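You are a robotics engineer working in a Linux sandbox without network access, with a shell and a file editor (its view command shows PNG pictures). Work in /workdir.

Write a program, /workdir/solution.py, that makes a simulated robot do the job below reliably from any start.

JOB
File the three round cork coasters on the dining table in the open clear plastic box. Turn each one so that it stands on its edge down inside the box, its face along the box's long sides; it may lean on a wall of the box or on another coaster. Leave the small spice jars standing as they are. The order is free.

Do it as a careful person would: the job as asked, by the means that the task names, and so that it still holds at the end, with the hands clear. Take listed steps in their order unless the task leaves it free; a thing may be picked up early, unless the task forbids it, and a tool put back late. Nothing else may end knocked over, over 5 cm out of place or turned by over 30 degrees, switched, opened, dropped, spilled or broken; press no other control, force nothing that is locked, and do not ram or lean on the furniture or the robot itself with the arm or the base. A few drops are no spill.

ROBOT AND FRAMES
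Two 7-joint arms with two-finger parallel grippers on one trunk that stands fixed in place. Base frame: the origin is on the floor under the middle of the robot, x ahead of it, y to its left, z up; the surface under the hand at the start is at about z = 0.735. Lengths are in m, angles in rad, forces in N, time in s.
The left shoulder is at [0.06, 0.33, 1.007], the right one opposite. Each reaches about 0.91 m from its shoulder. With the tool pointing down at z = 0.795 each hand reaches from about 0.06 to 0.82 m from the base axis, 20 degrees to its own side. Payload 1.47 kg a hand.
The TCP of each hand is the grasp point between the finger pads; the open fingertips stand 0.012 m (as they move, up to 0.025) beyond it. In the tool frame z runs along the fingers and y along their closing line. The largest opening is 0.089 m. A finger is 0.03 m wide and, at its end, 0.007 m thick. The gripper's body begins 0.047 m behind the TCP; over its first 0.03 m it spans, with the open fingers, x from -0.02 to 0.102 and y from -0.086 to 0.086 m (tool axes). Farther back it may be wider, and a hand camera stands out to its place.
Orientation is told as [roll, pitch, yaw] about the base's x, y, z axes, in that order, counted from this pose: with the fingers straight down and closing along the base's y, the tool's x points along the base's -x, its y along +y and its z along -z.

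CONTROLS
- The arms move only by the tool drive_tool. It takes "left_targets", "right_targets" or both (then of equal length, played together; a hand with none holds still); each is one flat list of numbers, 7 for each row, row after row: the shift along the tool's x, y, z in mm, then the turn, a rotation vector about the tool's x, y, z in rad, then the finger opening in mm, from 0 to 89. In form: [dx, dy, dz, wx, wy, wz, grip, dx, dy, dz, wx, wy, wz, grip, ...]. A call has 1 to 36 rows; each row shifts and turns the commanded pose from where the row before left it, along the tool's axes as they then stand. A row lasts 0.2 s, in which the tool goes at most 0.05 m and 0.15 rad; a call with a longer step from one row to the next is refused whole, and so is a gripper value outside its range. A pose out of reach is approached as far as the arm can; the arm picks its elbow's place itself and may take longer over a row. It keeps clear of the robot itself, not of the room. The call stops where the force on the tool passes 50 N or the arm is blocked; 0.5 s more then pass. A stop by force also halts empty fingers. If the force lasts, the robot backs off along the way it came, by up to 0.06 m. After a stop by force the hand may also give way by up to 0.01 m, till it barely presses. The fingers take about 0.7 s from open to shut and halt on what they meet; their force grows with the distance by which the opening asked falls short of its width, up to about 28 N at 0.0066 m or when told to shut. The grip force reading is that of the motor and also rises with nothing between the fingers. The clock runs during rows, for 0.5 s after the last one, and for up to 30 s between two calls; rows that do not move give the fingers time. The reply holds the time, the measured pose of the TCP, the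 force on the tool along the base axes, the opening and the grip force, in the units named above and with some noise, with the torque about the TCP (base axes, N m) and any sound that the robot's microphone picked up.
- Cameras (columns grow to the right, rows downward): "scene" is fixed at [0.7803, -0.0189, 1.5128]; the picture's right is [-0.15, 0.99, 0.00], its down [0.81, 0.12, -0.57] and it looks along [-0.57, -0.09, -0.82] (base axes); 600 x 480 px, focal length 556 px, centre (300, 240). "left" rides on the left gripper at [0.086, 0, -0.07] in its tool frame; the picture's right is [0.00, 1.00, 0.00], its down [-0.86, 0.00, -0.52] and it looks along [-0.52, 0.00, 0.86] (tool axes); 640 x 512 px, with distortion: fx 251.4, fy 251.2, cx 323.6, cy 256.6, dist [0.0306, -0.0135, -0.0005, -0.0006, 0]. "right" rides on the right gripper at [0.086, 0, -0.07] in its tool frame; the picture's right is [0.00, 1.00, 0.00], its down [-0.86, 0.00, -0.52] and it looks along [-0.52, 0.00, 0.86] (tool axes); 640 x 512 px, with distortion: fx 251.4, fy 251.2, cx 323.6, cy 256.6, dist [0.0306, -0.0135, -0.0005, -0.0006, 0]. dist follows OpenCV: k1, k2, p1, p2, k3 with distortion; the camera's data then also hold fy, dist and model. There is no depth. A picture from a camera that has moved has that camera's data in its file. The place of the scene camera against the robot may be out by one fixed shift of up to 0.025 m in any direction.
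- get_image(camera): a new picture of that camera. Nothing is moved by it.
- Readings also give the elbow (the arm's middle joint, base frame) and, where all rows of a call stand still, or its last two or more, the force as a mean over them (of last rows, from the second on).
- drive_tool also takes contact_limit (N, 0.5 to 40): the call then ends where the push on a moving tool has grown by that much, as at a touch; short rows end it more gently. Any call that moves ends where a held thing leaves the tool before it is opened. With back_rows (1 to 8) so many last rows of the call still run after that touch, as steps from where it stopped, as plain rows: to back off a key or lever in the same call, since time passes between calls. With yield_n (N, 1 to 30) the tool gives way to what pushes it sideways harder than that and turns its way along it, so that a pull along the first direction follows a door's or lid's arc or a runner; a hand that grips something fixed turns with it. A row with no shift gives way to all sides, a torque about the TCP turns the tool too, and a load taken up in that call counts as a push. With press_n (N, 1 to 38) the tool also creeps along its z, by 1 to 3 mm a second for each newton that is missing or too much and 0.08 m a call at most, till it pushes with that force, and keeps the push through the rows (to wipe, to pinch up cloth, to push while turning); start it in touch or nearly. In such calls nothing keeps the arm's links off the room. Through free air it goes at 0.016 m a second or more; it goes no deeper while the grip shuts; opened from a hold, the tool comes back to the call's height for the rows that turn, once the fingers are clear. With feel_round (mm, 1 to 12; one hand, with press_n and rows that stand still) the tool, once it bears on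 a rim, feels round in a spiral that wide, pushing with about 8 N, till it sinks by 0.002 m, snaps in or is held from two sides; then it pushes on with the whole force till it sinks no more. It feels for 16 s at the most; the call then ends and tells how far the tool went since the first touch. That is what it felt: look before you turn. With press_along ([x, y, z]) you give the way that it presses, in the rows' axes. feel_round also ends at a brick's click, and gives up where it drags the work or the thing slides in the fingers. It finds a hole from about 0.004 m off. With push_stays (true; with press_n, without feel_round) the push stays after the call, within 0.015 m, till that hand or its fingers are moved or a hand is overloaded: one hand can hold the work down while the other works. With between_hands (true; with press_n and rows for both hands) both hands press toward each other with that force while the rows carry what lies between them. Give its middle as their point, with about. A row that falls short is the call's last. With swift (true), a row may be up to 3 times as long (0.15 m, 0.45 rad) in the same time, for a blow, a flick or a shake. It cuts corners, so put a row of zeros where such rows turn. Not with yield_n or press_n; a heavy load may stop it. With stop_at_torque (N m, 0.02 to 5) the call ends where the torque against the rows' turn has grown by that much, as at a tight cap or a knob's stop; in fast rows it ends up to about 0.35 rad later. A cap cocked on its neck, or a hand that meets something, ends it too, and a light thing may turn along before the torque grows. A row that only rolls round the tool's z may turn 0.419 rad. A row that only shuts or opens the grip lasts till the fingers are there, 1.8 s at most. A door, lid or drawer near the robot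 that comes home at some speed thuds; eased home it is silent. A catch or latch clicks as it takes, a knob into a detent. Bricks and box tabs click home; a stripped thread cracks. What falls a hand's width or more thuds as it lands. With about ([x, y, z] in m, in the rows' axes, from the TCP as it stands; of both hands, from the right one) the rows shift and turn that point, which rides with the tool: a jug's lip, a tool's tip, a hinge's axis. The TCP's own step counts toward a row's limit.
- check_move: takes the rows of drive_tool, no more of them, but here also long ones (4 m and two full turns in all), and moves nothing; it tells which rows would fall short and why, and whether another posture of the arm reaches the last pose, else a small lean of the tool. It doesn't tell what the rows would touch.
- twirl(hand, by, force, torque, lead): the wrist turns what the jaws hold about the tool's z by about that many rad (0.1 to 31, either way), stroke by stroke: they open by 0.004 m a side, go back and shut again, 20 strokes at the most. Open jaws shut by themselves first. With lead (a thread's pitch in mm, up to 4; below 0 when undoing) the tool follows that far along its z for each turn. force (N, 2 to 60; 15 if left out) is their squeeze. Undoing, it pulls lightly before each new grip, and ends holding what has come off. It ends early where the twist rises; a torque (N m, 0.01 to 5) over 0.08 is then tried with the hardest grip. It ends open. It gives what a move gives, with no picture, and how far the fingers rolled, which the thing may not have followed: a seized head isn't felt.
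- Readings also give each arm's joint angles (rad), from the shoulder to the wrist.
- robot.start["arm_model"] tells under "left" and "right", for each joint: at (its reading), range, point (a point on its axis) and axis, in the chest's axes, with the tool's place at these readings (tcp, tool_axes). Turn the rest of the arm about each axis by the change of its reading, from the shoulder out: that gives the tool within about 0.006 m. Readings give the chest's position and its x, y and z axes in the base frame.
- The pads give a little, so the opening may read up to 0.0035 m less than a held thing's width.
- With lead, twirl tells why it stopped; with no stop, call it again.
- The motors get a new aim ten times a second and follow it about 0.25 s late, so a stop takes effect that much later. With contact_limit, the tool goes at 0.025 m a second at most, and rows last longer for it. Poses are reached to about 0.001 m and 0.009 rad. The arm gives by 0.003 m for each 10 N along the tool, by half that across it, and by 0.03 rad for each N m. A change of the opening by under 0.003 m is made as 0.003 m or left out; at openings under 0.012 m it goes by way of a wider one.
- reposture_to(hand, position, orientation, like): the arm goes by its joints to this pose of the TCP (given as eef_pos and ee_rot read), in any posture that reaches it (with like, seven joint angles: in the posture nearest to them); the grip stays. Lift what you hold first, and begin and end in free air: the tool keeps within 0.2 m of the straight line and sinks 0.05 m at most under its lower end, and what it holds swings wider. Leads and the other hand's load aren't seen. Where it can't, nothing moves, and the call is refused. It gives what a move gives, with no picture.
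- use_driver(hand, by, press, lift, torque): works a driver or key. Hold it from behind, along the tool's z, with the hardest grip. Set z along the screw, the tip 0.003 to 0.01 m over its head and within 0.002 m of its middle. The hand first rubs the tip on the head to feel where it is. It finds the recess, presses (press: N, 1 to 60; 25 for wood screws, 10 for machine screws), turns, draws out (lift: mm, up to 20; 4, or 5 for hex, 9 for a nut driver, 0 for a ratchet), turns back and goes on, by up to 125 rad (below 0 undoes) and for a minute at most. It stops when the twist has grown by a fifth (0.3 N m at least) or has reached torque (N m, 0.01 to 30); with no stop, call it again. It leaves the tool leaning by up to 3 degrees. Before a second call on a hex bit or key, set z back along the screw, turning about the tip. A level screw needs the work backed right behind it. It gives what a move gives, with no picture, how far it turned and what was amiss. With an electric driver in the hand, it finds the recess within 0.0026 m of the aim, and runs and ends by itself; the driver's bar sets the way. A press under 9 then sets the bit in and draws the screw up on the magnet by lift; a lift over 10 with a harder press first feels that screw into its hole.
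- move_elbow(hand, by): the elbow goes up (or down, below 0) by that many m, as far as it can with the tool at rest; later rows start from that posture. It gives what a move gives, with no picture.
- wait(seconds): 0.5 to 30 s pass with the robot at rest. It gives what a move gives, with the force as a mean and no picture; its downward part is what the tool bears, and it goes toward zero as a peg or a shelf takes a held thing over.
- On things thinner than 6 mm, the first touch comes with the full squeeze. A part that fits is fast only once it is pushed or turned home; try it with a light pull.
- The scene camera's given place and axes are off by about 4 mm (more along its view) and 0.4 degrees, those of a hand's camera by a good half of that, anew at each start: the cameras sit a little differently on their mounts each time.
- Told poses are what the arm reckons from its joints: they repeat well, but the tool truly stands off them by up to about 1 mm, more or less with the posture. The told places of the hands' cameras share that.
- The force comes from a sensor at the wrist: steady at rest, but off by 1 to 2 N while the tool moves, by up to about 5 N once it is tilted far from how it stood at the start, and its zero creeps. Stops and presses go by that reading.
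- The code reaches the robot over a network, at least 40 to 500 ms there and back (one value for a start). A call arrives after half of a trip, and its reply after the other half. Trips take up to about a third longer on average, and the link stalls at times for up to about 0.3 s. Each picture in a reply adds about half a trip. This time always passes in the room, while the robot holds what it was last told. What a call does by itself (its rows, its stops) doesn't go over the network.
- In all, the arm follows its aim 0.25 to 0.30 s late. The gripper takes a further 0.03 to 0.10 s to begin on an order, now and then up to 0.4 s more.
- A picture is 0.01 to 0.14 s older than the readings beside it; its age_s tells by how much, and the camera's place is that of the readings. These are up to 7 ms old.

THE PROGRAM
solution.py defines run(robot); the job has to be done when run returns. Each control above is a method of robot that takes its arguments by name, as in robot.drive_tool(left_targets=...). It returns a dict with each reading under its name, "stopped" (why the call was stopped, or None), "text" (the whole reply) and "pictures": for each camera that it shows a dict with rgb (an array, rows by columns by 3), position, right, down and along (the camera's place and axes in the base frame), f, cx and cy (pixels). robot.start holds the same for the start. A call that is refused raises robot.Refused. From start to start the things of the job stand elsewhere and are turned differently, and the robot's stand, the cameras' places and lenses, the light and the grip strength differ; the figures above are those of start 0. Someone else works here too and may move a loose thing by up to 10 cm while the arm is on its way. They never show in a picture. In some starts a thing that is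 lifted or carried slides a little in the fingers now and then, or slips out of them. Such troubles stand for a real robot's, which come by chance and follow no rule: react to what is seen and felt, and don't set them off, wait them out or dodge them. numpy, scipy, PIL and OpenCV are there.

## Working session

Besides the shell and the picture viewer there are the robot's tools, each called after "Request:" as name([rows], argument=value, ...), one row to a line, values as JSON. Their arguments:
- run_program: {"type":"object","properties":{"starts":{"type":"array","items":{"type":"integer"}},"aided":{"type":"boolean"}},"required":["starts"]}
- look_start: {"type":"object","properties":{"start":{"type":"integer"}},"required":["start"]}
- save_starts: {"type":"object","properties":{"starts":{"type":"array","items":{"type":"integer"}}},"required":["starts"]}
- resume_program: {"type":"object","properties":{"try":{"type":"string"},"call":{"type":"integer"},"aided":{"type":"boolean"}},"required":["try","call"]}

Start 0 reads:
clock: 0.0
left_eef_pos: [0.4964, 0.1976, 0.9926]
left_ee_rot: [0.0, 0.003, 0.002]
left_contact_force: [0.0, 0.0, 0.0]
left_torque: [0.0, 0.0, 0.0]
left_width: 0.0888
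left_gripper_force: 0.1
left_joint angles: [1.862, -0.487, -1.356, 2.007, -0.496, 1.286, -2.456]
left_elbow: [0.1459, 0.437, 1.2711]
right_eef_pos: [0.4913, -0.3396, 1.006]
right_ee_rot: [0.0, 0.0, 0.002]
right_contact_force: [0.0, 0.0, 0.0]
right_torque: [0.0, 0.0, 0.0]
right_width: 0.0888
right_gripper_force: 0.0
right_joint angles: [1.335, -0.471, -1.161, 2.072, -0.447, 1.299, -2.796]
right_elbow: [0.0799, -0.4521, 1.2779]
chest position: [-0.0002, -0.0002, 1.0071]
chest axes: [[1.0, 0.0004, 0.0], [-0.0004, 1.0, 0.0], [0.0, 0.0, 1.0]]
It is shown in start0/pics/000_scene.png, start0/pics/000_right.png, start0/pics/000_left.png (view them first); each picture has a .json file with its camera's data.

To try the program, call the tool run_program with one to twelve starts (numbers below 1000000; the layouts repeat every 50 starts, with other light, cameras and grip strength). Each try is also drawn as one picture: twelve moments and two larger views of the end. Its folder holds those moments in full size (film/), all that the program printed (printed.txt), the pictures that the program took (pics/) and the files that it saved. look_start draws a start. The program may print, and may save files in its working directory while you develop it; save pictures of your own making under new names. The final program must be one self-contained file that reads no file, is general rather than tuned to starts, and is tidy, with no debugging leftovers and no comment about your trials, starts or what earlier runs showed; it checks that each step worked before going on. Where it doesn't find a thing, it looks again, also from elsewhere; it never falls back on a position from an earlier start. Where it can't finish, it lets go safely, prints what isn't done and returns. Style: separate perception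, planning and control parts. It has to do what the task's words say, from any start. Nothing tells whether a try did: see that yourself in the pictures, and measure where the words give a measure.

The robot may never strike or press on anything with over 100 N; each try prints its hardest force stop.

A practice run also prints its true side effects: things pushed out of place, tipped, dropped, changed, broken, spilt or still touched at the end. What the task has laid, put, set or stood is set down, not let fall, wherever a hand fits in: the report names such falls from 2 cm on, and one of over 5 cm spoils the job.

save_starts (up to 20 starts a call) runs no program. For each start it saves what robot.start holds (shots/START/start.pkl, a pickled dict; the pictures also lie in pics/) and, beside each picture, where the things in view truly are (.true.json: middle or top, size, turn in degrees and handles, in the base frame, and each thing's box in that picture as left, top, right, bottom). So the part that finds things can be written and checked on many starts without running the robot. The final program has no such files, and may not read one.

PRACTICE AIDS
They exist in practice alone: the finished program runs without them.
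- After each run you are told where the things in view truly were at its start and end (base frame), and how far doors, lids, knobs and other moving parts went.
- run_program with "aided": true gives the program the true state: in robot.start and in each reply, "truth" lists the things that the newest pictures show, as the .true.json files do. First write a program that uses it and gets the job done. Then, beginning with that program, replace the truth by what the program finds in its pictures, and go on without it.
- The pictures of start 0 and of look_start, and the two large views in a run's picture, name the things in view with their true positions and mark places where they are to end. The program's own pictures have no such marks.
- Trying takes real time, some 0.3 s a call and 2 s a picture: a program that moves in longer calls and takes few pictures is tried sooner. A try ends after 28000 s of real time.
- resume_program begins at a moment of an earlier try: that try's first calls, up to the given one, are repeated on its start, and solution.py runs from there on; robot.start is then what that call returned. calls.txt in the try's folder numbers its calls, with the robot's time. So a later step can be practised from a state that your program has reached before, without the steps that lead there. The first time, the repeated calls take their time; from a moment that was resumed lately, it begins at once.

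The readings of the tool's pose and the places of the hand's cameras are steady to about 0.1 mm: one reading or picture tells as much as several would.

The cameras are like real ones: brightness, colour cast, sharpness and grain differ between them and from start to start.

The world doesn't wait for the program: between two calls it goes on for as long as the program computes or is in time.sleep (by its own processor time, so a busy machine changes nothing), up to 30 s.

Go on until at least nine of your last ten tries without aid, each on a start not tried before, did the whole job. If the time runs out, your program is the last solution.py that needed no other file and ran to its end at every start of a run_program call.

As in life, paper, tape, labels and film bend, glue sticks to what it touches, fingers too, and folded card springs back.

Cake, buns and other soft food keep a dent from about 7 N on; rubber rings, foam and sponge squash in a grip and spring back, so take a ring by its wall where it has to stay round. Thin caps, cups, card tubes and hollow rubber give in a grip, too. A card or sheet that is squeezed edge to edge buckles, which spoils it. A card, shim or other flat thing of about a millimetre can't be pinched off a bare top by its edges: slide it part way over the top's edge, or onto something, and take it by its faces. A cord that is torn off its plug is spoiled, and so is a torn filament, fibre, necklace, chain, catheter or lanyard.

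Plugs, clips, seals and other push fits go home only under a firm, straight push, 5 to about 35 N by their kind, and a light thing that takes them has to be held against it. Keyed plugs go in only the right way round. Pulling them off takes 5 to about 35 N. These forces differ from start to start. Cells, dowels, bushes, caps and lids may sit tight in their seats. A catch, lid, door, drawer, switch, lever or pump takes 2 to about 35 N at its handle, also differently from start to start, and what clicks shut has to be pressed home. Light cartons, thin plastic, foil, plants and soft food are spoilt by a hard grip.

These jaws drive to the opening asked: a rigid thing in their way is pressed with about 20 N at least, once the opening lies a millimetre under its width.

```bash
cd /workdir; ls -laR . | head -50; cat start0/pics/*.json; nproc; python3 -c "import cv2, scipy, numpy; print(cv2.__version__, scipy.__version__, numpy.__version__)"
```

```text
.:
total 16
drwxr-xr-x  4 agent agent 4096 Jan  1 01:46 .
drwxr-xr-x 22 root  root  4096 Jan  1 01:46 ..
drwxr-xr-x  2 agent agent 4096 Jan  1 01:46 pics
drwxr-xr-x  3 agent agent 4096 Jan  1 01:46 start0

./pics:
total 8
drwxr-xr-x 2 agent agent 4096 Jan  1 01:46 .
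drwxr-xr-x 4 agent agent 4096 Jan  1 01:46 ..

./start0:
total 12
drwxr-xr-x 3 agent agent 4096 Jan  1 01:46 .
drwxr-xr-x 4 agent agent 4096 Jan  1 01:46 ..
drwxr-xr-x 2 agent agent 4096 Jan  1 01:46 pics

./start0/pics:
total 1344
drwxr-xr-x 2 agent agent   4096 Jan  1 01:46 .
drwxr-xr-x 3 agent agent   4096 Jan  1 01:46 ..
-rw-r--r-- 1 agent agent    273 Jan  1  1970 000_left.json
-rw-r--r-- 1 agent agent 458037 Jan  1  1970 000_left.png
-rw-r--r-- 1 agent agent    274 Jan  1  1970 000_right.json
-rw-r--r-- 1 agent agent 423804 Jan  1  1970 000_right.png
-rw-r--r-- 1 agent agent    199 Jan  1  1970 000_scene.json
-rw-r--r-- 1 agent agent 468040 Jan  1  1970 000_scene.png
{"position": [0.4108, 0.1977, 1.0631], "right": [-0.0019, 1.0, 0.0002], "down": [0.8577, 0.0016, 0.514], "along": [0.514, 0.0011, -0.8577], "f": 251.4, "cx": 323.6, "cy": 256.6, "fy": 251.2, "dist": [0.0306, -0.0135, -0.0005, -0.0006, 0], "model": "radial", "age_s": 0.036}{"position": [0.4062, -0.3399, 1.0763], "right": [-0.001, 1.0, -0.0003], "down": [0.8561, 0.0011, 0.517], "along": [0.517, 0.0002, -0.8561], "f": 251.4, "cx": 323.6, "cy": 256.6, "fy": 251.2, "dist": [0.0306, -0.0135, -0.0005, -0.0006, 0], "model": "radial", "age_s": 0.043}{"position": [0.7803, -0.0189, 1.5128], "right": [-0.1524, 0.9883, 0.0], "down": [0.8103, 0.1249, -0.5726], "along": [-0.5659, -0.0873, -0.8198], "f": 556.5, "cx": 300.0, "cy": 240.0, "age_s": 0.064}2
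4.12.0 1.16.1 2.3.5
```

View /workdir/start0/pics/000_scene.png

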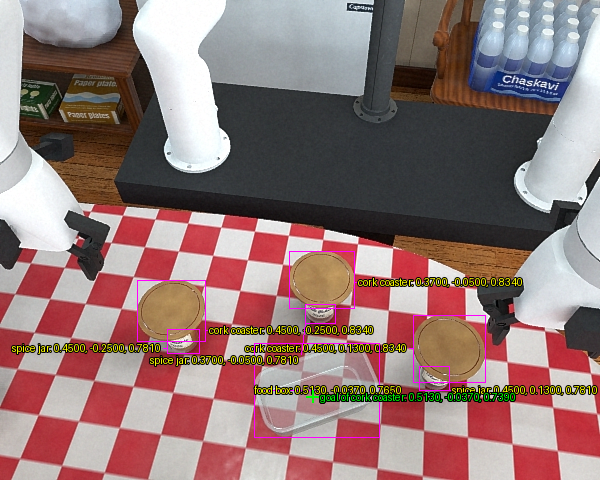

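View /workdir/start0/pics/000_right.png

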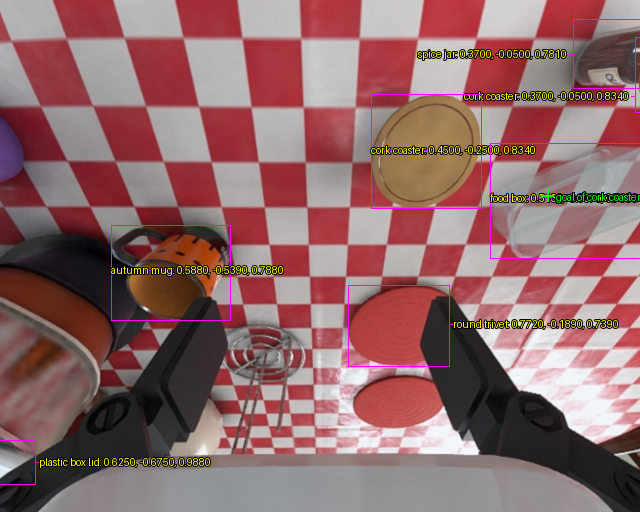

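View /workdir/start0/pics/000_left.png

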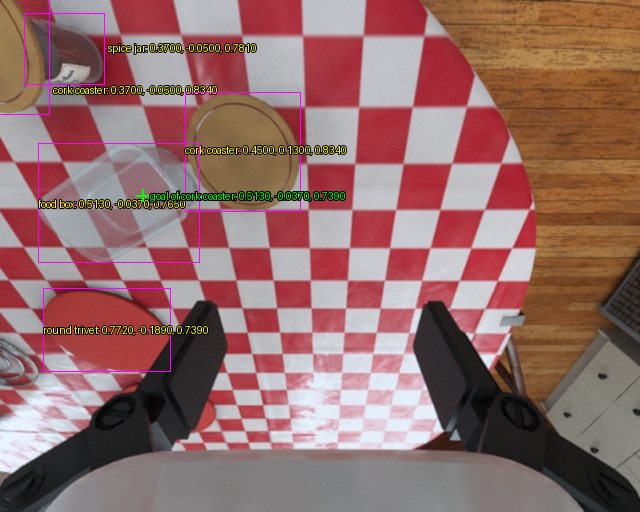

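Request:
save_starts(starts=[0,1,2,3,4,5,6,7,8,9,10,11,12,13,14,15,16,17,18,19])

```text
shots/0: start.pkl, pics/000_scene.true.json, pics/000_right.true.json, pics/000_left.true.json
shots/1: start.pkl, pics/000_scene.true.json, pics/000_right.true.json, pics/000_left.true.json
shots/2: start.pkl, pics/000_scene.true.json, pics/000_right.true.json, pics/000_left.true.json
shots/3: start.pkl, pics/000_scene.true.json, pics/000_right.true.json, pics/000_left.true.json
shots/4: start.pkl, pics/000_scene.true.json, pics/000_right.true.json, pics/000_left.true.json
shots/5: start.pkl, pics/000_scene.true.json, pics/000_right.true.json, pics/000_left.true.json
shots/6: start.pkl, pics/000_scene.true.json, pics/000_right.true.json, pics/000_left.true.json
shots/7: start.pkl, pics/000_scene.true.json, pics/000_right.true.json, pics/000_left.true.json
shots/8: start.pkl, pics/000_scene.true.json, pics/000_right.true.json, pics/000_left.true.json
shots/9: start.pkl, pics/000_scene.true.json, pics/000_right.true.json, pics/000_left.true.json
shots/10: start.pkl, pics/000_scene.true.json, pics/000_right.true.json, pics/000_left.true.json
shots/11: start.pkl, pics/000_scene.true.json, pics/000_right.true.json, pics/000_left.true.json
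shots/12: start.pkl, pics/000_scene.true.json, pics/000_right.true.json, pics/000_left.true.json
shots/13: start.pkl, pics/000_scene.true.json, pics/000_right.true.json, pics/000_left.true.json
shots/14: start.pkl, pics/000_scene.true.json, pics/000_right.true.json, pics/000_left.true.json
shots/15: start.pkl, pics/000_scene.true.json, pics/000_right.true.json, pics/000_left.true.json
shots/16: start.pkl, pics/000_scene.true.json, pics/000_right.true.json, pics/000_left.true.json
shots/17: start.pkl, pics/000_scene.true.json, pics/000_right.true.json, pics/000_left.true.json
shots/18: start.pkl, pics/000_scene.true.json, pics/000_right.true.json, pics/000_left.true.json
shots/19: start.pkl, pics/000_scene.true.json, pics/000_right.true.json, pics/000_left.true.json
```

```bash
cd /workdir; ls shots/0 shots/0/pics; cat shots/0/pics/*.true.json; python3 -c "
import pickle
s=pickle.load(open('shots/0/start.pkl','rb'))
for k,v in s.items():
    if k=='pictures':
        for c,p in v.items(): print(c,{a:(b if a!='rgb' else b.shape) for a,b in p.items()})
    else: print(k,v)
"
```

```text
shots/0:
pics
start.pkl

shots/0/pics:
000_left.json
000_left.png
000_left.true.json
000_right.json
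000_right.png
000_right.true.json
000_scene.json
000_scene.png
000_scene.true.json
{"time_s": 0.0, "things": [{"name": "cork coaster", "centre": [0.37, -0.05, 0.834], "size": [0.094, 0.094, 0.006], "yaw": 90.0, "tilt": 0, "foot_top_z": [0.831, 0.837], "box": [-10, -8, 49, 114]}, {"name": "food box", "top": [0.513, -0.037, 0.739], "size": [0.13, 0.058], "yaw": -62.0}, {"name": "cork coaster", "centre": [0.45, 0.13, 0.834], "size": [0.094, 0.094, 0.006], "yaw": 90.0, "tilt": 0, "foot_top_z": [0.831, 0.837], "box": [185, 92, 300, 211]}, {"name": "cork coaster", "centre": [0.45, -0.25, 0.834], "size": [0.094, 0.094, 0.006], "yaw": 90.0, "tilt": 0, "foot_top_z": [0.831, 0.837]}, {"name": "spice jar", "centre": [0.45, 0.13, 0.781], "size": [0.046, 0.046, 0.093], "yaw": 90.0, "tilt": 0, "foot_top_z": [0.735, 0.828]}, {"name": "spice jar", "centre": [0.45, -0.25, 0.781], "size": [0.046, 0.046, 0.093], "yaw": 90.0, "tilt": 0, "foot_top_z": [0.735, 0.828]}, {"name": "autumn mug", "centre": [0.588, -0.539, 0.788], "size": [0.125, 0.086, 0.105], "yaw": -130.0, "tilt": 0, "foot_top_z": [0.735, 0.84], "handles": [[0.553, -0.581, 0.795]]}, {"name": "food box", "centre": [0.513, -0.037, 0.765], "size": [0.162, 0.09, 0.061], "yaw": -62.0, "tilt": 0, "foot_top_z": [0.735, 0.796], "box": [38, 143, 199, 262]}, {"name": "spice jar", "centre": [0.37, -0.05, 0.781], "size": [0.046, 0.046, 0.093], "yaw": 90.0, "tilt": 0, "foot_top_z": [0.735, 0.828], "box": [24, 13, 104, 84]}, {"name": "plastic box lid", "centre": [0.625, -0.675, 0.988], "size": [0.13, 0.25, 0.012], "yaw": 130.0, "tilt": 0, "foot_top_z": [0.982, 0.994]}, {"name": "round trivet", "centre": [0.772, -0.189, 0.739], "size": [0.208, 0.208, 0.009], "yaw": 90.0, "tilt": 0, "foot_top_z": [0.735, 0.744], "box": [43, 288, 170, 371]}]}{"time_s":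 0.0, "things": [{"name": "cork coaster", "centre": [0.37, -0.05, 0.834], "size": [0.094, 0.094, 0.006], "yaw": 90.0, "tilt": 0, "foot_top_z": [0.831, 0.837], "box": [635, 37, 655, 112]}, {"name": "food box", "top": [0.513, -0.037, 0.739], "size": [0.13, 0.058], "yaw": -62.0}, {"name": "cork coaster", "centre": [0.45, 0.13, 0.834], "size": [0.094, 0.094, 0.006], "yaw": 90.0, "tilt": 0, "foot_top_z": [0.831, 0.837]}, {"name": "cork coaster", "centre": [0.45, -0.25, 0.834], "size": [0.094, 0.094, 0.006], "yaw": 90.0, "tilt": 0, "foot_top_z": [0.831, 0.837], "box": [371, 94, 481, 208]}, {"name": "spice jar", "centre": [0.45, 0.13, 0.781], "size": [0.046, 0.046, 0.093], "yaw": 90.0, "tilt": 0, "foot_top_z": [0.735, 0.828]}, {"name": "spice jar", "centre": [0.45, -0.25, 0.781], "size": [0.046, 0.046, 0.093], "yaw": 90.0, "tilt": 0, "foot_top_z": [0.735, 0.828]}, {"name": "autumn mug", "centre": [0.588, -0.539, 0.788], "size": [0.125, 0.086, 0.105], "yaw": -130.0, "tilt": 0, "foot_top_z": [0.735, 0.84], "handles": [[0.553, -0.581, 0.795]], "box": [111, 225, 230, 320]}, {"name": "food box", "centre": [0.513, -0.037, 0.765], "size": [0.162, 0.09, 0.061], "yaw": -62.0, "tilt": 0, "foot_top_z": [0.735, 0.796], "box": [490, 143, 657, 258]}, {"name": "spice jar", "centre": [0.37, -0.05, 0.781], "size": [0.046, 0.046, 0.093], "yaw": 90.0, "tilt": 0, "foot_top_z": [0.735, 0.828], "box": [573, 19, 654, 88]}, {"name": "plastic box lid", "centre": [0.625, -0.675, 0.988], "size": [0.13, 0.25, 0.012], "yaw": 130.0, "tilt": 0, "foot_top_z": [0.982, 0.994], "box": [-7, 440, 35, 484]}, {"name": "round trivet", "centre": [0.772, -0.189, 0.739], "size": [0.208, 0.208, 0.009], "yaw": 90.0, "tilt": 0, "foot_top_z": [0.735, 0.744], "box": [348, 285, 449, 366]}]}{"time_s": 0.0, "things": [{"name":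 "cork coaster", "centre": [0.37, -0.05, 0.834], "size": [0.094, 0.094, 0.006], "yaw": 90.0, "tilt": 0, "foot_top_z": [0.831, 0.837], "box": [289, 251, 354, 308]}, {"name": "food box", "top": [0.513, -0.037, 0.739], "size": [0.13, 0.058], "yaw": -62.0}, {"name": "cork coaster", "centre": [0.45, 0.13, 0.834], "size": [0.094, 0.094, 0.006], "yaw": 90.0, "tilt": 0, "foot_top_z": [0.831, 0.837], "box": [413, 315, 485, 382]}, {"name": "cork coaster", "centre": [0.45, -0.25, 0.834], "size": [0.094, 0.094, 0.006], "yaw": 90.0, "tilt": 0, "foot_top_z": [0.831, 0.837], "box": [137, 280, 205, 341]}, {"name": "spice jar", "centre": [0.45, 0.13, 0.781], "size": [0.046, 0.046, 0.093], "yaw": 90.0, "tilt": 0, "foot_top_z": [0.735, 0.828], "box": [419, 366, 449, 390]}, {"name": "spice jar", "centre": [0.45, -0.25, 0.781], "size": [0.046, 0.046, 0.093], "yaw": 90.0, "tilt": 0, "foot_top_z": [0.735, 0.828], "box": [167, 329, 199, 353]}, {"name": "autumn mug", "centre": [0.588, -0.539, 0.788], "size": [0.125, 0.086, 0.105], "yaw": -130.0, "tilt": 0, "foot_top_z": [0.735, 0.84], "handles": [[0.553, -0.581, 0.795]]}, {"name": "food box", "centre": [0.513, -0.037, 0.765], "size": [0.162, 0.09, 0.061], "yaw": -62.0, "tilt": 0, "foot_top_z": [0.735, 0.796], "box": [254, 343, 379, 437]}, {"name": "spice jar", "centre": [0.37, -0.05, 0.781], "size": [0.046, 0.046, 0.093], "yaw": 90.0, "tilt": 0, "foot_top_z": [0.735, 0.828], "box": [305, 304, 335, 323]}, {"name": "plastic box lid", "centre": [0.625, -0.675, 0.988], "size": [0.13, 0.25, 0.012], "yaw": 130.0, "tilt": 0, "foot_top_z": [0.982, 0.994]}, {"name": "round trivet", "centre": [0.772, -0.189, 0.739], "size": [0.208, 0.208, 0.009], "yaw": 90.0, "tilt": 0, "foot_top_z": [0.735, 0.744]}]}stopped None
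text clock: 0.0
left_eef_pos: [0.4964, 0.1976, 0.9926]
left_ee_rot: [0.0, 0.003, 0.002]
left_contact_force: [0.0, 0.0, 0.0]
left_torque: [0.0, 0.0, 0.0]
left_width: 0.0888
left_gripper_force: 0.1
left_joint angles: [1.862, -0.487, -1.356, 2.007, -0.496, 1.286, -2.456]
left_elbow: [0.1459, 0.437, 1.2711]
right_eef_pos: [0.4913, -0.3396, 1.006]
right_ee_rot: [0.0, 0.0, 0.002]
right_contact_force: [0.0, 0.0, 0.0]
right_torque: [0.0, 0.0, 0.0]
right_width: 0.0888
right_gripper_force: 0.0
right_joint angles: [1.335, -0.471, -1.161, 2.072, -0.447, 1.299, -2.796]
right_elbow: [0.0799, -0.4521, 1.2779]
chest position: [-0.0002, -0.0002, 1.0071]
chest axes: [[1.0, 0.0004, 0.0], [-0.0004, 1.0, 0.0], [0.0, 0.0, 1.0]]
clock 0.0
left_eef_pos [0.4964, 0.1976, 0.9926]
left_ee_rot [0.0, 0.003, 0.002]
left_contact_force [0.0, 0.0, 0.0]
left_torque [0.0, 0.0, 0.0]
left_width 0.0888
left_gripper_force 0.1
left_joint angles [1.862, -0.487, -1.356, 2.007, -0.496, 1.286, -2.456]
left_elbow [0.1459, 0.437, 1.2711]
right_eef_pos [0.4913, -0.3396, 1.006]
right_ee_rot [0.0, 0.0, 0.002]
right_contact_force [0.0, 0.0, 0.0]
right_torque [0.0, 0.0, 0.0]
right_width 0.0888
right_gripper_force 0.0
right_joint angles [1.335, -0.471, -1.161, 2.072, -0.447, 1.299, -2.796]
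right_elbow [0.0799, -0.4521, 1.2779]
chest position [-0.0002, -0.0002, 1.0071]
chest axes [[1.0, 0.0004, 0.0], [-0.0004, 1.0, 0.0], [0.0, 0.0, 1.0]]
scene {'position': array([ 0.7803, -0.0189,  1.5128]), 'right': array([-0.1524,  0.9883,  0.    ]), 'down': array([ 0.8103,  0.1249, -0.5726]), 'along': array([-0.5659, -0.0873, -0.8198]), 'f': 556.5, 'cx': 300.0, 'cy': 240.0, 'age_s': 0.064, 'rgb': (480, 600, 3)}
right {'position': array([ 0.4062, -0.3399,  1.0763]), 'right': array([-1.e-03,  1.e+00, -3.e-04]), 'down': array([0.8561, 0.0011, 0.517 ]), 'along': array([ 5.170e-01,  2.000e-04, -8.561e-01]), 'f': 251.4, 'cx': 323.6, 'cy': 256.6, 'fy': 251.2, 'dist': array([ 0.0306, -0.0135, -0.0005, -0.0006,  0.    ]), 'model': 'radial', 'age_s': 0.043, 'rgb': (512, 640, 3)}
left {'position': array([0.4108, 0.1977, 1.0631]), 'right': array([-1.9e-03,  1.0e+00,  2.0e-04]), 'down': array([0.8577, 0.0016, 0.514 ]), 'along': array([ 0.514 ,  0.0011, -0.8577]), 'f': 251.4, 'cx': 323.6, 'cy': 256.6, 'fy': 251.2, 'dist': array([ 0.0306, -0.0135, -0.0005, -0.0006,  0.    ]), 'model': 'radial', 'age_s': 0.036, 'rgb': (512, 640, 3)}
arm_model {'left': {'at': [1.86262, -0.48607, -1.35682, 2.0073, -0.4948, 1.28561, -2.45515], 'range': [[-3.05433, 3.05433], [-2.02458, 2.05949], [-3.05433, 3.05433], [-0.05236, 3.15905], [-3.05433, 3.05433], [-1.65806, 3.10669], [-3.05433, 3.05433]], 'point': [[0.06, 0.33, 0.0], [0.06, 0.33, 0.0], [0.0994, 0.4611, 0.2591], [0.1457, 0.4369, 0.2643], [0.4383, 0.2453, 0.2324], [0.4383, 0.2453, 0.2324], [0.4968, 0.1973, 0.1352]], 'axis': [[0.0, 0.0, -1.0], [0.9577, -0.2878, 0.0], [-0.1344, -0.4474, -0.8842], [0.452, 0.7664, -0.4565], [-0.7423, 0.6069, 0.2839], [0.6327, 0.7744, -0.0013], [0.0029, -0.0007, 1.0]], 'slides': [False, False, False, False, False, False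, False], 'tcp': [0.4964, 0.1974, -0.0146], 'tool_axes': [[-1.0, -0.0015, 0.0029], [-0.0015, 1.0, 0.0007], [-0.0029, 0.0007, -1.0]]}, 'right': {'at': [1.33483, -0.47141, -1.16082, 2.07188, -0.4475, 1.298, -2.79602], 'range': [[-3.05433, 3.05433], [-2.02458, 2.05949], [-3.05433, 3.05433], [-0.05236, 3.15905], [-3.05433, 3.05433], [-1.65806, 3.10669], [-3.05433, 3.05433]], 'point': [[0.06, -0.33, 0.0], [0.06, -0.33, 0.0], [0.0289, -0.4594, 0.261], [0.0801, -0.4525, 0.2705], [0.4194, -0.3657, 0.2456], [0.4194, -0.3657, 0.2456], [0.4909, -0.3399, 0.1486]], 'axis': [[0.0, 0.0, 1.0], [-0.9723, 0.2337, 0.0], [-0.1062, -0.4416, 0.8909], [-0.1966, 0.8876, 0.4166], [0.9059, 0.327, -0.2693], [-0.3396, 0.9406, -0.0001], [0.0003, 0.0, -1.0]], 'slides': [False, False, False, False, False, False, False], 'tcp': [0.491, -0.3399, -0.0012], 'tool_axes': [[-1.0, -0.0008, -0.0003], [-0.0008, 1.0, 0.0], [0.0003, 0.0, -1.0]]}}
```

Request:
save_starts(starts=[20,21,22,23,24,25,26,27,28,29,30,31,32,33,34,35,36,37,38,39])

```text
shots/20: start.pkl, pics/000_scene.true.json, pics/000_right.true.json, pics/000_left.true.json
shots/21: start.pkl, pics/000_scene.true.json, pics/000_right.true.json, pics/000_left.true.json
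shots/22: start.pkl, pics/000_scene.true.json, pics/000_right.true.json, pics/000_left.true.json
shots/23: start.pkl, pics/000_scene.true.json, pics/000_right.true.json, pics/000_left.true.json
shots/24: start.pkl, pics/000_scene.true.json, pics/000_right.true.json, pics/000_left.true.json
shots/25: start.pkl, pics/000_scene.true.json, pics/000_right.true.json, pics/000_left.true.json
shots/26: start.pkl, pics/000_scene.true.json, pics/000_right.true.json, pics/000_left.true.json
shots/27: start.pkl, pics/000_scene.true.json, pics/000_right.true.json, pics/000_left.true.json
shots/28: start.pkl, pics/000_scene.true.json, pics/000_right.true.json, pics/000_left.true.json
shots/29: start.pkl, pics/000_scene.true.json, pics/000_right.true.json, pics/000_left.true.json
shots/30: start.pkl, pics/000_scene.true.json, pics/000_right.true.json, pics/000_left.true.json
shots/31: start.pkl, pics/000_scene.true.json, pics/000_right.true.json, pics/000_left.true.json
shots/32: start.pkl, pics/000_scene.true.json, pics/000_right.true.json, pics/000_left.true.json
shots/33: start.pkl, pics/000_scene.true.json, pics/000_right.true.json, pics/000_left.true.json
shots/34: start.pkl, pics/000_scene.true.json, pics/000_right.true.json, pics/000_left.true.json
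shots/35: start.pkl, pics/000_scene.true.json, pics/000_right.true.json, pics/000_left.true.json
shots/36: start.pkl, pics/000_scene.true.json, pics/000_right.true.json, pics/000_left.true.json
shots/37: start.pkl, pics/000_scene.true.json, pics/000_right.true.json, pics/000_left.true.json
shots/38: start.pkl, pics/000_scene.true.json, pics/000_right.true.json, pics/000_left.true.json
shots/39: start.pkl, pics/000_scene.true.json, pics/000_right.true.json, pics/000_left.true.json
```

```bash
cd /workdir; mkdir -p dev; cat > dev/overview.py <<'E'
import json,glob,pickle,numpy as np,cv2
for s in range(20):
    t=json.load(open(f'shots/{s}/pics/000_scene.true.json'))['things']
    st=pickle.load(open(f'shots/{s}/start.pkl','rb'))
    print('--',s,st['left_eef_pos'],st['right_eef_pos'],st['pictures']['scene']['position'],st['pictures']['scene']['f'],st['chest position'])
    for x in t:
        if 'top' in x: print('    goal',x); continue
        print('   ',x['name'],x['centre'],x['size'],x['yaw'],x['tilt'],x['foot_top_z'])
ims=[cv2.imread(f'shots/{s}/pics/000_scene.png') for s in range(20)]
print([i.shape for i in ims])
for k in range(2):
    g=np.vstack([np.hstack([cv2.resize(ims[k*9+r*3+c],(600,480)) for c in range(3)]) for r in range(3)])
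    cv2.imwrite(f'dev/ov{k}.png',g)
E
python3 dev/overview.py
```

```text
-- 0 [0.4964, 0.1976, 0.9926] [0.4913, -0.3396, 1.006] [ 0.7803 -0.0189  1.5128] 556.5 [-0.0002, -0.0002, 1.0071]
    cork coaster [0.37, -0.05, 0.834] [0.094, 0.094, 0.006] 90.0 0 [0.831, 0.837]
    goal {'name': 'food box', 'top': [0.513, -0.037, 0.739], 'size': [0.13, 0.058], 'yaw': -62.0}
    cork coaster [0.45, 0.13, 0.834] [0.094, 0.094, 0.006] 90.0 0 [0.831, 0.837]
    cork coaster [0.45, -0.25, 0.834] [0.094, 0.094, 0.006] 90.0 0 [0.831, 0.837]
    spice jar [0.45, 0.13, 0.781] [0.046, 0.046, 0.093] 90.0 0 [0.735, 0.828]
    spice jar [0.45, -0.25, 0.781] [0.046, 0.046, 0.093] 90.0 0 [0.735, 0.828]
    autumn mug [0.588, -0.539, 0.788] [0.125, 0.086, 0.105] -130.0 0 [0.735, 0.84]
    food box [0.513, -0.037, 0.765] [0.162, 0.09, 0.061] -62.0 0 [0.735, 0.796]
    spice jar [0.37, -0.05, 0.781] [0.046, 0.046, 0.093] 90.0 0 [0.735, 0.828]
    plastic box lid [0.625, -0.675, 0.988] [0.13, 0.25, 0.012] 130.0 0 [0.982, 0.994]
    round trivet [0.772, -0.189, 0.739] [0.208, 0.208, 0.009] 90.0 0 [0.735, 0.744]
-- 1 [0.4176, 0.1991, 1.0174] [0.429, -0.1745, 1.0274] [ 1.1725 -0.5508  1.5986] 659.4 [-0.0001, 0.0002, 1.007]
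    cork coaster [0.37, 0.0, 0.834] [0.094, 0.094, 0.006] 90.0 0 [0.831, 0.837]
    goal {'name': 'food box', 'top': [0.68, 0.119, 0.739], 'size': [0.13, 0.058], 'yaw': 164.0}
    cork coaster [0.45, 0.18, 0.834] [0.094, 0.094, 0.006] 90.0 0 [0.831, 0.837]
    cork coaster [0.45, -0.2, 0.834] [0.094, 0.094, 0.006] 90.0 0 [0.831, 0.837]
    spice jar [0.45, 0.18, 0.781] [0.046, 0.046, 0.093] 90.0 0 [0.735, 0.828]
    spice jar [0.45, -0.2, 0.781] [0.046, 0.046, 0.093] 90.0 0 [0.735, 0.828]
    spice jar [0.37, 0.0, 0.781] [0.046, 0.046, 0.093] 90.0 0 [0.735, 0.828]
    food box [0.68, 0.119, 0.765] [0.162, 0.09, 0.061] 164.0 0 [0.735, 0.796]
    autumn mug [0.588, -0.489, 0.788] [0.125, 0.086, 0.105] -130.0 0 [0.735, 0.84]
    round trivet [0.772, -0.139, 0.739] [0.208, 0.208, 0.009] 90.0 0 [0.735, 0.744]
-- 2 [0.4406, 0.1411, 1.0487] [0.4141, -0.2071, 1.0451] [ 0.8272 -0.3675  1.3202] 594.9 [-0.0001, 0.0001, 1.0071]
    cork coaster [0.37, 0.0, 0.834] [0.094, 0.094, 0.006] 90.0 0 [0.831, 0.837]
    goal {'name': 'food box', 'top': [0.522, 0.023, 0.739], 'size': [0.13, 0.058], 'yaw': 155.0}
    cork coaster [0.45, 0.18, 0.834] [0.094, 0.094, 0.006] 90.0 0 [0.831, 0.837]
    cork coaster [0.45, -0.2, 0.834] [0.094, 0.094, 0.006] 90.0 0 [0.831, 0.837]
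    spice jar [0.45, -0.2, 0.781] [0.046, 0.046, 0.093] 90.0 0 [0.735, 0.828]
    spice jar [0.45, 0.18, 0.781] [0.046, 0.046, 0.093] 90.0 0 [0.735, 0.828]
    spice jar [0.37, 0.0, 0.781] [0.046, 0.046, 0.093] 90.0 0 [0.735, 0.828]
    food box [0.522, 0.023, 0.765] [0.162, 0.09, 0.061] 155.0 0 [0.735, 0.796]
    autumn mug [0.588, -0.489, 0.788] [0.125, 0.086, 0.105] -130.0 0 [0.735, 0.84]
-- 3 [0.3692, 0.2794, 1.0765] [0.4854, -0.1514, 0.975] [ 0.9268 -0.1319  1.3804] 658.4 [0.0001, 0.0, 1.007]
    cork coaster [0.37, 0.05, 0.834] [0.094, 0.094, 0.006] 90.0 0 [0.831, 0.837]
    goal {'name': 'food box', 'top': [0.553, 0.208, 0.739], 'size': [0.13, 0.058], 'yaw': -90.0}
    cork coaster [0.45, 0.23, 0.834] [0.094, 0.094, 0.006] 90.0 0 [0.831, 0.837]
    cork coaster [0.45, -0.15, 0.834] [0.094, 0.094, 0.006] 90.0 0 [0.831, 0.837]
    spice jar [0.45, -0.15, 0.781] [0.046, 0.046, 0.093] 90.0 0 [0.735, 0.828]
    spice jar [0.37, 0.05, 0.781] [0.046, 0.046, 0.093] 90.0 0 [0.735, 0.828]
    spice jar [0.45, 0.23, 0.781] [0.046, 0.046, 0.093] 90.0 0 [0.735, 0.828]
    autumn mug [0.588, -0.439, 0.788] [0.125, 0.086, 0.105] -130.0 0 [0.735, 0.84]
    food box [0.553, 0.208, 0.765] [0.162, 0.09, 0.061] -90.0 0 [0.735, 0.796]
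    round trivet [0.772, -0.089, 0.739] [0.208, 0.208, 0.009] 90.0 0 [0.735, 0.744]
-- 4 [0.453, 0.0936, 1.0077] [0.4187, -0.3229, 1.0751] [ 0.7942 -0.1863  1.4831] 539.1 [-0.0, 0.0, 1.0071]
    cork coaster [0.37, -0.05, 0.834] [0.094, 0.094, 0.006] 90.0 0 [0.831, 0.837]
    goal {'name': 'food box', 'top': [0.506, -0.115, 0.739], 'size': [0.13, 0.058], 'yaw': -173.0}
    cork coaster [0.45, 0.13, 0.834] [0.094, 0.094, 0.006] 90.0 0 [0.831, 0.837]
    cork coaster [0.45, -0.25, 0.834] [0.094, 0.094, 0.006] 90.0 0 [0.831, 0.837]
    spice jar [0.45, 0.13, 0.781] [0.046, 0.046, 0.093] 90.0 0 [0.735, 0.828]
    spice jar [0.37, -0.05, 0.781] [0.046, 0.046, 0.093] 90.0 0 [0.735, 0.828]
    spice jar [0.45, -0.25, 0.781] [0.046, 0.046, 0.093] 90.0 0 [0.735, 0.828]
    food box [0.506, -0.115, 0.765] [0.162, 0.09, 0.061] -173.0 0 [0.735, 0.796]
    autumn mug [0.588, -0.539, 0.788] [0.125, 0.086, 0.105] -130.0 0 [0.735, 0.84]
    plastic box lid [0.625, -0.675, 0.988] [0.13, 0.25, 0.012] 130.0 0 [0.982, 0.994]
-- 5 [0.4584, 0.1945, 1.0228] [0.4133, -0.2084, 1.0349] [ 0.9072 -0.3976  1.3471] 585.6 [-0.0001, -0.0001, 1.007]
    cork coaster [0.37, -0.05, 0.834] [0.094, 0.094, 0.006] 90.0 0 [0.831, 0.837]
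    goal {'name': 'food box', 'top': [0.644, 0.039, 0.739], 'size': [0.13, 0.058], 'yaw': -86.0}
    cork coaster [0.45, 0.13, 0.834] [0.094, 0.094, 0.006] 90.0 0 [0.831, 0.837]
    cork coaster [0.45, -0.25, 0.834] [0.094, 0.094, 0.006] 90.0 0 [0.831, 0.837]
    spice jar [0.45, 0.13, 0.781] [0.046, 0.046, 0.093] 90.0 0 [0.735, 0.828]
    spice jar [0.45, -0.25, 0.781] [0.046, 0.046, 0.093] 90.0 0 [0.735, 0.828]
    spice jar [0.37, -0.05, 0.781] [0.046, 0.046, 0.093] 90.0 0 [0.735, 0.828]
    food box [0.644, 0.039, 0.765] [0.162, 0.09, 0.061] -86.0 0 [0.735, 0.796]
    autumn mug [0.588, -0.539, 0.788] [0.125, 0.086, 0.105] -130.0 0 [0.735, 0.84]
-- 6 [0.4457, 0.1247, 1.0124] [0.4837, -0.2278, 1.0055] [0.8892 0.4584 1.2875] 583.4 [0.0, -0.0, 1.0069]
    cork coaster [0.42, -0.05, 0.834] [0.094, 0.094, 0.006] 90.0 0 [0.831, 0.837]
    goal {'name': 'food box', 'top': [0.712, 0.024, 0.739], 'size': [0.13, 0.058], 'yaw': 70.0}
    cork coaster [0.5, 0.13, 0.834] [0.094, 0.094, 0.006] 90.0 0 [0.831, 0.837]
    cork coaster [0.5, -0.25, 0.834] [0.094, 0.094, 0.006] 90.0 0 [0.831, 0.837]
    spice jar [0.5, -0.25, 0.781] [0.046, 0.046, 0.093] 90.0 0 [0.735, 0.828]
    spice jar [0.5, 0.13, 0.781] [0.046, 0.046, 0.093] 90.0 0 [0.735, 0.828]
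    spice jar [0.42, -0.05, 0.781] [0.046, 0.046, 0.093] 90.0 0 [0.735, 0.828]
    food box [0.712, 0.024, 0.765] [0.162, 0.09, 0.061] 70.0 0 [0.735, 0.796]
    autumn mug [0.638, -0.539, 0.788] [0.125, 0.086, 0.105] -130.0 0 [0.735, 0.84]
    round trivet [0.822, -0.189, 0.739] [0.208, 0.208, 0.009] 90.0 0 [0.735, 0.744]
-- 7 [0.5062, 0.0824, 1.0531] [0.4207, -0.3281, 1.0164] [0.2573 0.5924 1.3694] 659.4 [0.0001, -0.0, 1.007]
    cork coaster [0.37, -0.05, 0.834] [0.094, 0.094, 0.006] 90.0 0 [0.831, 0.837]
    goal {'name': 'food box', 'top': [0.554, -0.268, 0.739], 'size': [0.13, 0.058], 'yaw': 94.0}
    cork coaster [0.45, 0.13, 0.834] [0.094, 0.094, 0.006] 90.0 0 [0.831, 0.837]
    cork coaster [0.45, -0.25, 0.834] [0.094, 0.094, 0.006] 90.0 0 [0.831, 0.837]
    spice jar [0.45, -0.25, 0.781] [0.046, 0.046, 0.093] 90.0 0 [0.735, 0.828]
    spice jar [0.45, 0.13, 0.781] [0.046, 0.046, 0.093] 90.0 0 [0.735, 0.828]
    food box [0.554, -0.268, 0.765] [0.162, 0.09, 0.061] 94.0 0 [0.735, 0.796]
    spice jar [0.37, -0.05, 0.781] [0.046, 0.046, 0.093] 90.0 0 [0.735, 0.828]
    autumn mug [0.588, -0.539, 0.788] [0.125, 0.086, 0.105] -130.0 0 [0.735, 0.84]
    plastic box lid [0.625, -0.675, 0.988] [0.13, 0.25, 0.012] 130.0 0 [0.982, 0.994]
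-- 8 [0.4433, 0.1332, 1.047] [0.4341, -0.1624, 1.0154] [ 0.7741 -0.3055  1.5089] 580.2 [-0.0001, 0.0001, 1.007]
    cork coaster [0.37, -0.05, 0.834] [0.094, 0.094, 0.006] 90.0 0 [0.831, 0.837]
    goal {'name': 'food box', 'top': [0.574, 0.135, 0.739], 'size': [0.13, 0.058], 'yaw': -68.0}
    cork coaster [0.45, 0.13, 0.834] [0.094, 0.094, 0.006] 90.0 0 [0.831, 0.837]
    cork coaster [0.45, -0.25, 0.834] [0.094, 0.094, 0.006] 90.0 0 [0.831, 0.837]
    spice jar [0.45, -0.25, 0.781] [0.046, 0.046, 0.093] 90.0 0 [0.735, 0.828]
    spice jar [0.45, 0.13, 0.781] [0.046, 0.046, 0.093] 90.0 0 [0.735, 0.828]
    spice jar [0.37, -0.05, 0.781] [0.046, 0.046, 0.093] 90.0 0 [0.735, 0.828]
    food box [0.574, 0.135, 0.765] [0.162, 0.09, 0.061] -68.0 0 [0.735, 0.796]
    round trivet [0.772, -0.189, 0.739] [0.208, 0.208, 0.009] 90.0 0 [0.735, 0.744]
-- 9 [0.5725, 0.3397, 1.0077] [0.4392, -0.1451, 0.9903] [1.0413 0.2294 1.3575] 517.1 [-0.0, -0.0, 1.0069]
    cork coaster [0.37, 0.0, 0.834] [0.094, 0.094, 0.006] 90.0 0 [0.831, 0.837]
    goal {'name': 'food box', 'top': [0.662, 0.178, 0.739], 'size': [0.13, 0.058], 'yaw': 69.0}
    cork coaster [0.45, 0.18, 0.834] [0.094, 0.094, 0.006] 90.0 0 [0.831, 0.837]
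    cork coaster [0.45, -0.2, 0.834] [0.094, 0.094, 0.006] 90.0 0 [0.831, 0.837]
    spice jar [0.45, -0.2, 0.781] [0.046, 0.046, 0.093] 90.0 0 [0.735, 0.828]
    spice jar [0.37, 0.0, 0.781] [0.046, 0.046, 0.093] 90.0 0 [0.735, 0.828]
    spice jar [0.45, 0.18, 0.781] [0.046, 0.046, 0.093] 90.0 0 [0.735, 0.828]
    food box [0.662, 0.178, 0.765] [0.162, 0.09, 0.061] 69.0 0 [0.735, 0.796]
    oilcloth clip [0.739, 0.583, 0.723] [0.04, 0.028, 0.028] 90.0 0 [0.709, 0.737]
    round trivet [0.772, -0.139, 0.739] [0.208, 0.208, 0.009] 90.0 0 [0.735, 0.744]
    autumn mug [0.588, -0.489, 0.788] [0.125, 0.086, 0.105] -130.0 0 [0.735, 0.84]
-- 10 [0.4391, 0.1474, 1.0601] [0.4212, -0.1923, 1.0751] [ 0.8956 -0.2984  1.455 ] 541.0 [0.0001, 0.0001, 1.0068]
    cork coaster [0.42, -0.05, 0.834] [0.094, 0.094, 0.006] 90.0 0 [0.831, 0.837]
    goal {'name': 'food box', 'top': [0.646, 0.019, 0.739], 'size': [0.13, 0.058], 'yaw': 137.0}
    cork coaster [0.5, 0.13, 0.834] [0.094, 0.094, 0.006] 90.0 0 [0.831, 0.837]
    cork coaster [0.5, -0.25, 0.834] [0.094, 0.094, 0.006] 90.0 0 [0.831, 0.837]
    spice jar [0.5, 0.13, 0.781] [0.046, 0.046, 0.093] 90.0 0 [0.735, 0.828]
    spice jar [0.5, -0.25, 0.781] [0.046, 0.046, 0.093] 90.0 0 [0.735, 0.828]
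    spice jar [0.42, -0.05, 0.781] [0.046, 0.046, 0.093] 90.0 0 [0.735, 0.828]
    food box [0.646, 0.019, 0.765] [0.162, 0.09, 0.061] 137.0 0 [0.735, 0.796]
-- 11 [0.5803, 0.2763, 1.0069] [0.4459, -0.1236, 1.0479] [ 1.3453 -0.144   1.4572] 659.4 [-0.0001, -0.0, 1.007]
    cork coaster [0.37, 0.0, 0.834] [0.094, 0.094, 0.006] 90.0 0 [0.831, 0.837]
    goal {'name': 'food box', 'top': [0.594, 0.123, 0.739], 'size': [0.13, 0.058], 'yaw': -130.0}
    cork coaster [0.45, 0.18, 0.834] [0.094, 0.094, 0.006] 90.0 0 [0.831, 0.837]
    cork coaster [0.45, -0.2, 0.834] [0.094, 0.094, 0.006] 90.0 0 [0.831, 0.837]
    spice jar [0.45, 0.18, 0.781] [0.046, 0.046, 0.093] 90.0 0 [0.735, 0.828]
    spice jar [0.45, -0.2, 0.781] [0.046, 0.046, 0.093] 90.0 0 [0.735, 0.828]
    food box [0.594, 0.123, 0.765] [0.162, 0.09, 0.061] -130.0 0 [0.735, 0.796]
    spice jar [0.37, 0.0, 0.781] [0.046, 0.046, 0.093] 90.0 0 [0.735, 0.828]
    oilcloth clip [0.74, 0.583, 0.723] [0.04, 0.028, 0.028] 90.0 0 [0.709, 0.737]
    round trivet [0.772, -0.139, 0.739] [0.208, 0.208, 0.009] 90.0 0 [0.735, 0.744]
-- 12 [0.4257, 0.1825, 1.059] [0.4352, -0.1571, 1.0276] [ 0.804  -0.0662  1.4615] 532.9 [-0.0001, 0.0, 1.0069]
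    cork coaster [0.37, 0.0, 0.834] [0.094, 0.094, 0.006] 90.0 0 [0.831, 0.837]
    goal {'name': 'food box', 'top': [0.51, -0.03, 0.739], 'size': [0.13, 0.058], 'yaw': 4.0}
    cork coaster [0.45, 0.18, 0.834] [0.094, 0.094, 0.006] 90.0 0 [0.831, 0.837]
    cork coaster [0.45, -0.2, 0.834] [0.094, 0.094, 0.006] 90.0 0 [0.831, 0.837]
    spice jar [0.45, -0.2, 0.781] [0.046, 0.046, 0.093] 90.0 0 [0.735, 0.828]
    spice jar [0.45, 0.18, 0.781] [0.046, 0.046, 0.093] 90.0 0 [0.735, 0.828]
    spice jar [0.37, 0.0, 0.781] [0.046, 0.046, 0.093] 90.0 0 [0.735, 0.828]
    food box [0.51, -0.03, 0.765] [0.162, 0.09, 0.061] 4.0 0 [0.735, 0.796]
    autumn mug [0.588, -0.489, 0.788] [0.125, 0.086, 0.105] -130.0 0 [0.735, 0.84]
    round trivet [0.772, -0.139, 0.739] [0.208, 0.208, 0.009] 90.0 0 [0.735, 0.744]
-- 13 [0.5389, 0.3099, 1.003] [0.4429, -0.1353, 0.9813] [ 0.6746 -0.5047  1.4386] 539.0 [0.0, -0.0001, 1.0071]
    cork coaster [0.42, 0.0, 0.834] [0.094, 0.094, 0.006] 90.0 0 [0.831, 0.837]
    goal {'name': 'food box', 'top': [0.724, 0.16, 0.739], 'size': [0.13, 0.058], 'yaw': 71.0}
    cork coaster [0.5, 0.18, 0.834] [0.094, 0.094, 0.006] 90.0 0 [0.831, 0.837]
    cork coaster [0.5, -0.2, 0.834] [0.094, 0.094, 0.006] 90.0 0 [0.831, 0.837]
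    spice jar [0.5, -0.2, 0.781] [0.046, 0.046, 0.093] 90.0 0 [0.735, 0.828]
    spice jar [0.42, 0.0, 0.781] [0.046, 0.046, 0.093] 90.0 0 [0.735, 0.828]
    spice jar [0.5, 0.18, 0.781] [0.046, 0.046, 0.093] 90.0 0 [0.735, 0.828]
    food box [0.724, 0.16, 0.765] [0.162, 0.09, 0.061] 71.0 0 [0.735, 0.796]
    autumn mug [0.638, -0.489, 0.788] [0.125, 0.086, 0.105] -130.0 0 [0.735, 0.84]
    round trivet [0.822, -0.139, 0.739] [0.208, 0.208, 0.009] 90.0 0 [0.735, 0.744]
-- 14 [0.456, 0.2407, 1.0528] [0.4393, -0.1445, 1.0479] [ 0.8143 -0.2478  1.5058] 591.5 [0.0002, -0.0001, 1.0069]
    cork coaster [0.37, 0.0, 0.834] [0.094, 0.094, 0.006] 90.0 0 [0.831, 0.837]
    goal {'name': 'food box', 'top': [0.629, 0.15, 0.739], 'size': [0.13, 0.058], 'yaw': -81.0}
    cork coaster [0.45, 0.18, 0.834] [0.094, 0.094, 0.006] 90.0 0 [0.831, 0.837]
    cork coaster [0.45, -0.2, 0.834] [0.094, 0.094, 0.006] 90.0 0 [0.831, 0.837]
    spice jar [0.45, -0.2, 0.781] [0.046, 0.046, 0.093] 90.0 0 [0.735, 0.828]
    spice jar [0.45, 0.18, 0.781] [0.046, 0.046, 0.093] 90.0 0 [0.735, 0.828]
    spice jar [0.37, 0.0, 0.781] [0.046, 0.046, 0.093] 90.0 0 [0.735, 0.828]
    food box [0.629, 0.15, 0.765] [0.162, 0.09, 0.061] -81.0 0 [0.735, 0.796]
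-- 15 [0.4695, 0.254, 0.9929] [0.4422, -0.1374, 1.0128] [1.4476 0.0986 1.5684] 659.4 [0.0001, 0.0002, 1.0069]
    cork coaster [0.42, 0.0, 0.834] [0.094, 0.094, 0.006] 90.0 0 [0.831, 0.837]
    goal {'name': 'food box', 'top': [0.769, 0.091, 0.739], 'size': [0.13, 0.058], 'yaw': -172.0}
    cork coaster [0.5, 0.18, 0.834] [0.094, 0.094, 0.006] 90.0 0 [0.831, 0.837]
    cork coaster [0.5, -0.2, 0.834] [0.094, 0.094, 0.006] 90.0 0 [0.831, 0.837]
    spice jar [0.5, 0.18, 0.781] [0.046, 0.046, 0.093] 90.0 0 [0.735, 0.828]
    spice jar [0.5, -0.2, 0.781] [0.046, 0.046, 0.093] 90.0 0 [0.735, 0.828]
    spice jar [0.42, 0.0, 0.781] [0.046, 0.046, 0.093] 90.0 0 [0.735, 0.828]
    food box [0.769, 0.091, 0.765] [0.162, 0.09, 0.061] -172.0 0 [0.735, 0.796]
-- 16 [0.4296, 0.1729, 1.0113] [0.4742, -0.1758, 0.9768] [ 0.8944 -0.4029  1.3416] 596.0 [0.0, -0.0001, 1.007]
    cork coaster [0.37, 0.0, 0.834] [0.094, 0.094, 0.006] 90.0 0 [0.831, 0.837]
    goal {'name': 'food box', 'top': [0.623, 0.075, 0.739], 'size': [0.13, 0.058], 'yaw': 144.0}
    cork coaster [0.45, 0.18, 0.834] [0.094, 0.094, 0.006] 90.0 0 [0.831, 0.837]
    cork coaster [0.45, -0.2, 0.834] [0.094, 0.094, 0.006] 90.0 0 [0.831, 0.837]
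    spice jar [0.45, -0.2, 0.781] [0.046, 0.046, 0.093] 90.0 0 [0.735, 0.828]
    spice jar [0.45, 0.18, 0.781] [0.046, 0.046, 0.093] 90.0 0 [0.735, 0.828]
    spice jar [0.37, 0.0, 0.781] [0.046, 0.046, 0.093] 90.0 0 [0.735, 0.828]
    food box [0.623, 0.075, 0.765] [0.162, 0.09, 0.061] 144.0 0 [0.735, 0.796]
    autumn mug [0.588, -0.489, 0.788] [0.125, 0.086, 0.105] -130.0 0 [0.735, 0.84]
    round trivet [0.772, -0.139, 0.739] [0.208, 0.208, 0.009] 90.0 0 [0.735, 0.744]
-- 17 [0.4381, 0.1492, 1.0412] [0.4317, -0.1666, 1.0724] [0.8812 0.1249 1.3675] 578.1 [-0.0, -0.0, 1.007]
    cork coaster [0.37, 0.0, 0.834] [0.094, 0.094, 0.006] 90.0 0 [0.831, 0.837]
    goal {'name': 'food box', 'top': [0.507, -0.014, 0.739], 'size': [0.13, 0.058], 'yaw': 8.0}
    cork coaster [0.45, 0.18, 0.834] [0.094, 0.094, 0.006] 90.0 0 [0.831, 0.837]
    cork coaster [0.45, -0.2, 0.834] [0.094, 0.094, 0.006] 90.0 0 [0.831, 0.837]
    spice jar [0.45, 0.18, 0.781] [0.046, 0.046, 0.093] 90.0 0 [0.735, 0.828]
    spice jar [0.45, -0.2, 0.781] [0.046, 0.046, 0.093] 90.0 0 [0.735, 0.828]
    spice jar [0.37, 0.0, 0.781] [0.046, 0.046, 0.093] 90.0 0 [0.735, 0.828]
    food box [0.507, -0.014, 0.765] [0.162, 0.09, 0.061] 8.0 0 [0.735, 0.796]
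-- 18 [0.483, 0.2274, 0.9772] [0.4421, -0.1382, 0.9932] [ 0.837  -0.1656  1.4689] 539.9 [0.0, 0.0, 1.0069]
    cork coaster [0.37, 0.0, 0.834] [0.094, 0.094, 0.006] 90.0 0 [0.831, 0.837]
    goal {'name': 'food box', 'top': [0.589, 0.089, 0.739], 'size': [0.13, 0.058], 'yaw': 70.0}
    cork coaster [0.45, 0.18, 0.834] [0.094, 0.094, 0.006] 90.0 0 [0.831, 0.837]
    cork coaster [0.45, -0.2, 0.834] [0.094, 0.094, 0.006] 90.0 0 [0.831, 0.837]
    spice jar [0.45, 0.18, 0.781] [0.046, 0.046, 0.093] 90.0 0 [0.735, 0.828]
    spice jar [0.45, -0.2, 0.781] [0.046, 0.046, 0.093] 90.0 0 [0.735, 0.828]
    spice jar [0.37, 0.0, 0.781] [0.046, 0.046, 0.093] 90.0 0 [0.735, 0.828]
    food box [0.589, 0.089, 0.765] [0.162, 0.09, 0.061] 70.0 0 [0.735, 0.796]
    round trivet [0.772, -0.139, 0.739] [0.208, 0.208, 0.009] 90.0 0 [0.735, 0.744]
    autumn mug [0.588, -0.489, 0.788] [0.125, 0.086, 0.105] -130.0 0 [0.735, 0.84]
-- 19 [0.4217, 0.1893, 1.0758] [0.4469, -0.1182, 1.0098] [0.8996 0.655  1.6492] 659.4 [0.0002, 0.0002, 1.007]
    cork coaster [0.37, 0.0, 0.834] [0.094, 0.094, 0.006] 90.0 0 [0.831, 0.837]
    goal {'name': 'food box', 'top': [0.608, 0.15, 0.739], 'size': [0.13, 0.058], 'yaw': -131.0}
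    cork coaster [0.45, 0.18, 0.834] [0.094, 0.094, 0.006] 90.0 0 [0.831, 0.837]
    cork coaster [0.45, -0.2, 0.834] [0.094, 0.094, 0.006] 90.0 0 [0.831, 0.837]
    spice jar [0.45, -0.2, 0.781] [0.046, 0.046, 0.093] 90.0 0 [0.735, 0.828]
    spice jar [0.37, 0.0, 0.781] [0.046, 0.046, 0.093] 90.0 0 [0.735, 0.828]
    spice jar [0.45, 0.18, 0.781] [0.046, 0.046, 0.093] 90.0 0 [0.735, 0.828]
    food box [0.608, 0.15, 0.765] [0.162, 0.09, 0.061] -131.0 0 [0.735, 0.796]
    round trivet [0.772, -0.139, 0.739] [0.208, 0.208, 0.009] 90.0 0 [0.735, 0.744]
[(480, 600, 3), (480, 600, 3), (480, 600, 3), (480, 600, 3), (480, 600, 3), (480, 600, 3), (480, 600, 3), (480, 600, 3), (480, 600, 3), (480, 600, 3), (480, 600, 3), (480, 600, 3), (480, 600, 3), (480, 600, 3), (480, 600, 3), (480, 600, 3), (480, 600, 3), (480, 600, 3), (480, 600, 3), (480, 600, 3)]
```

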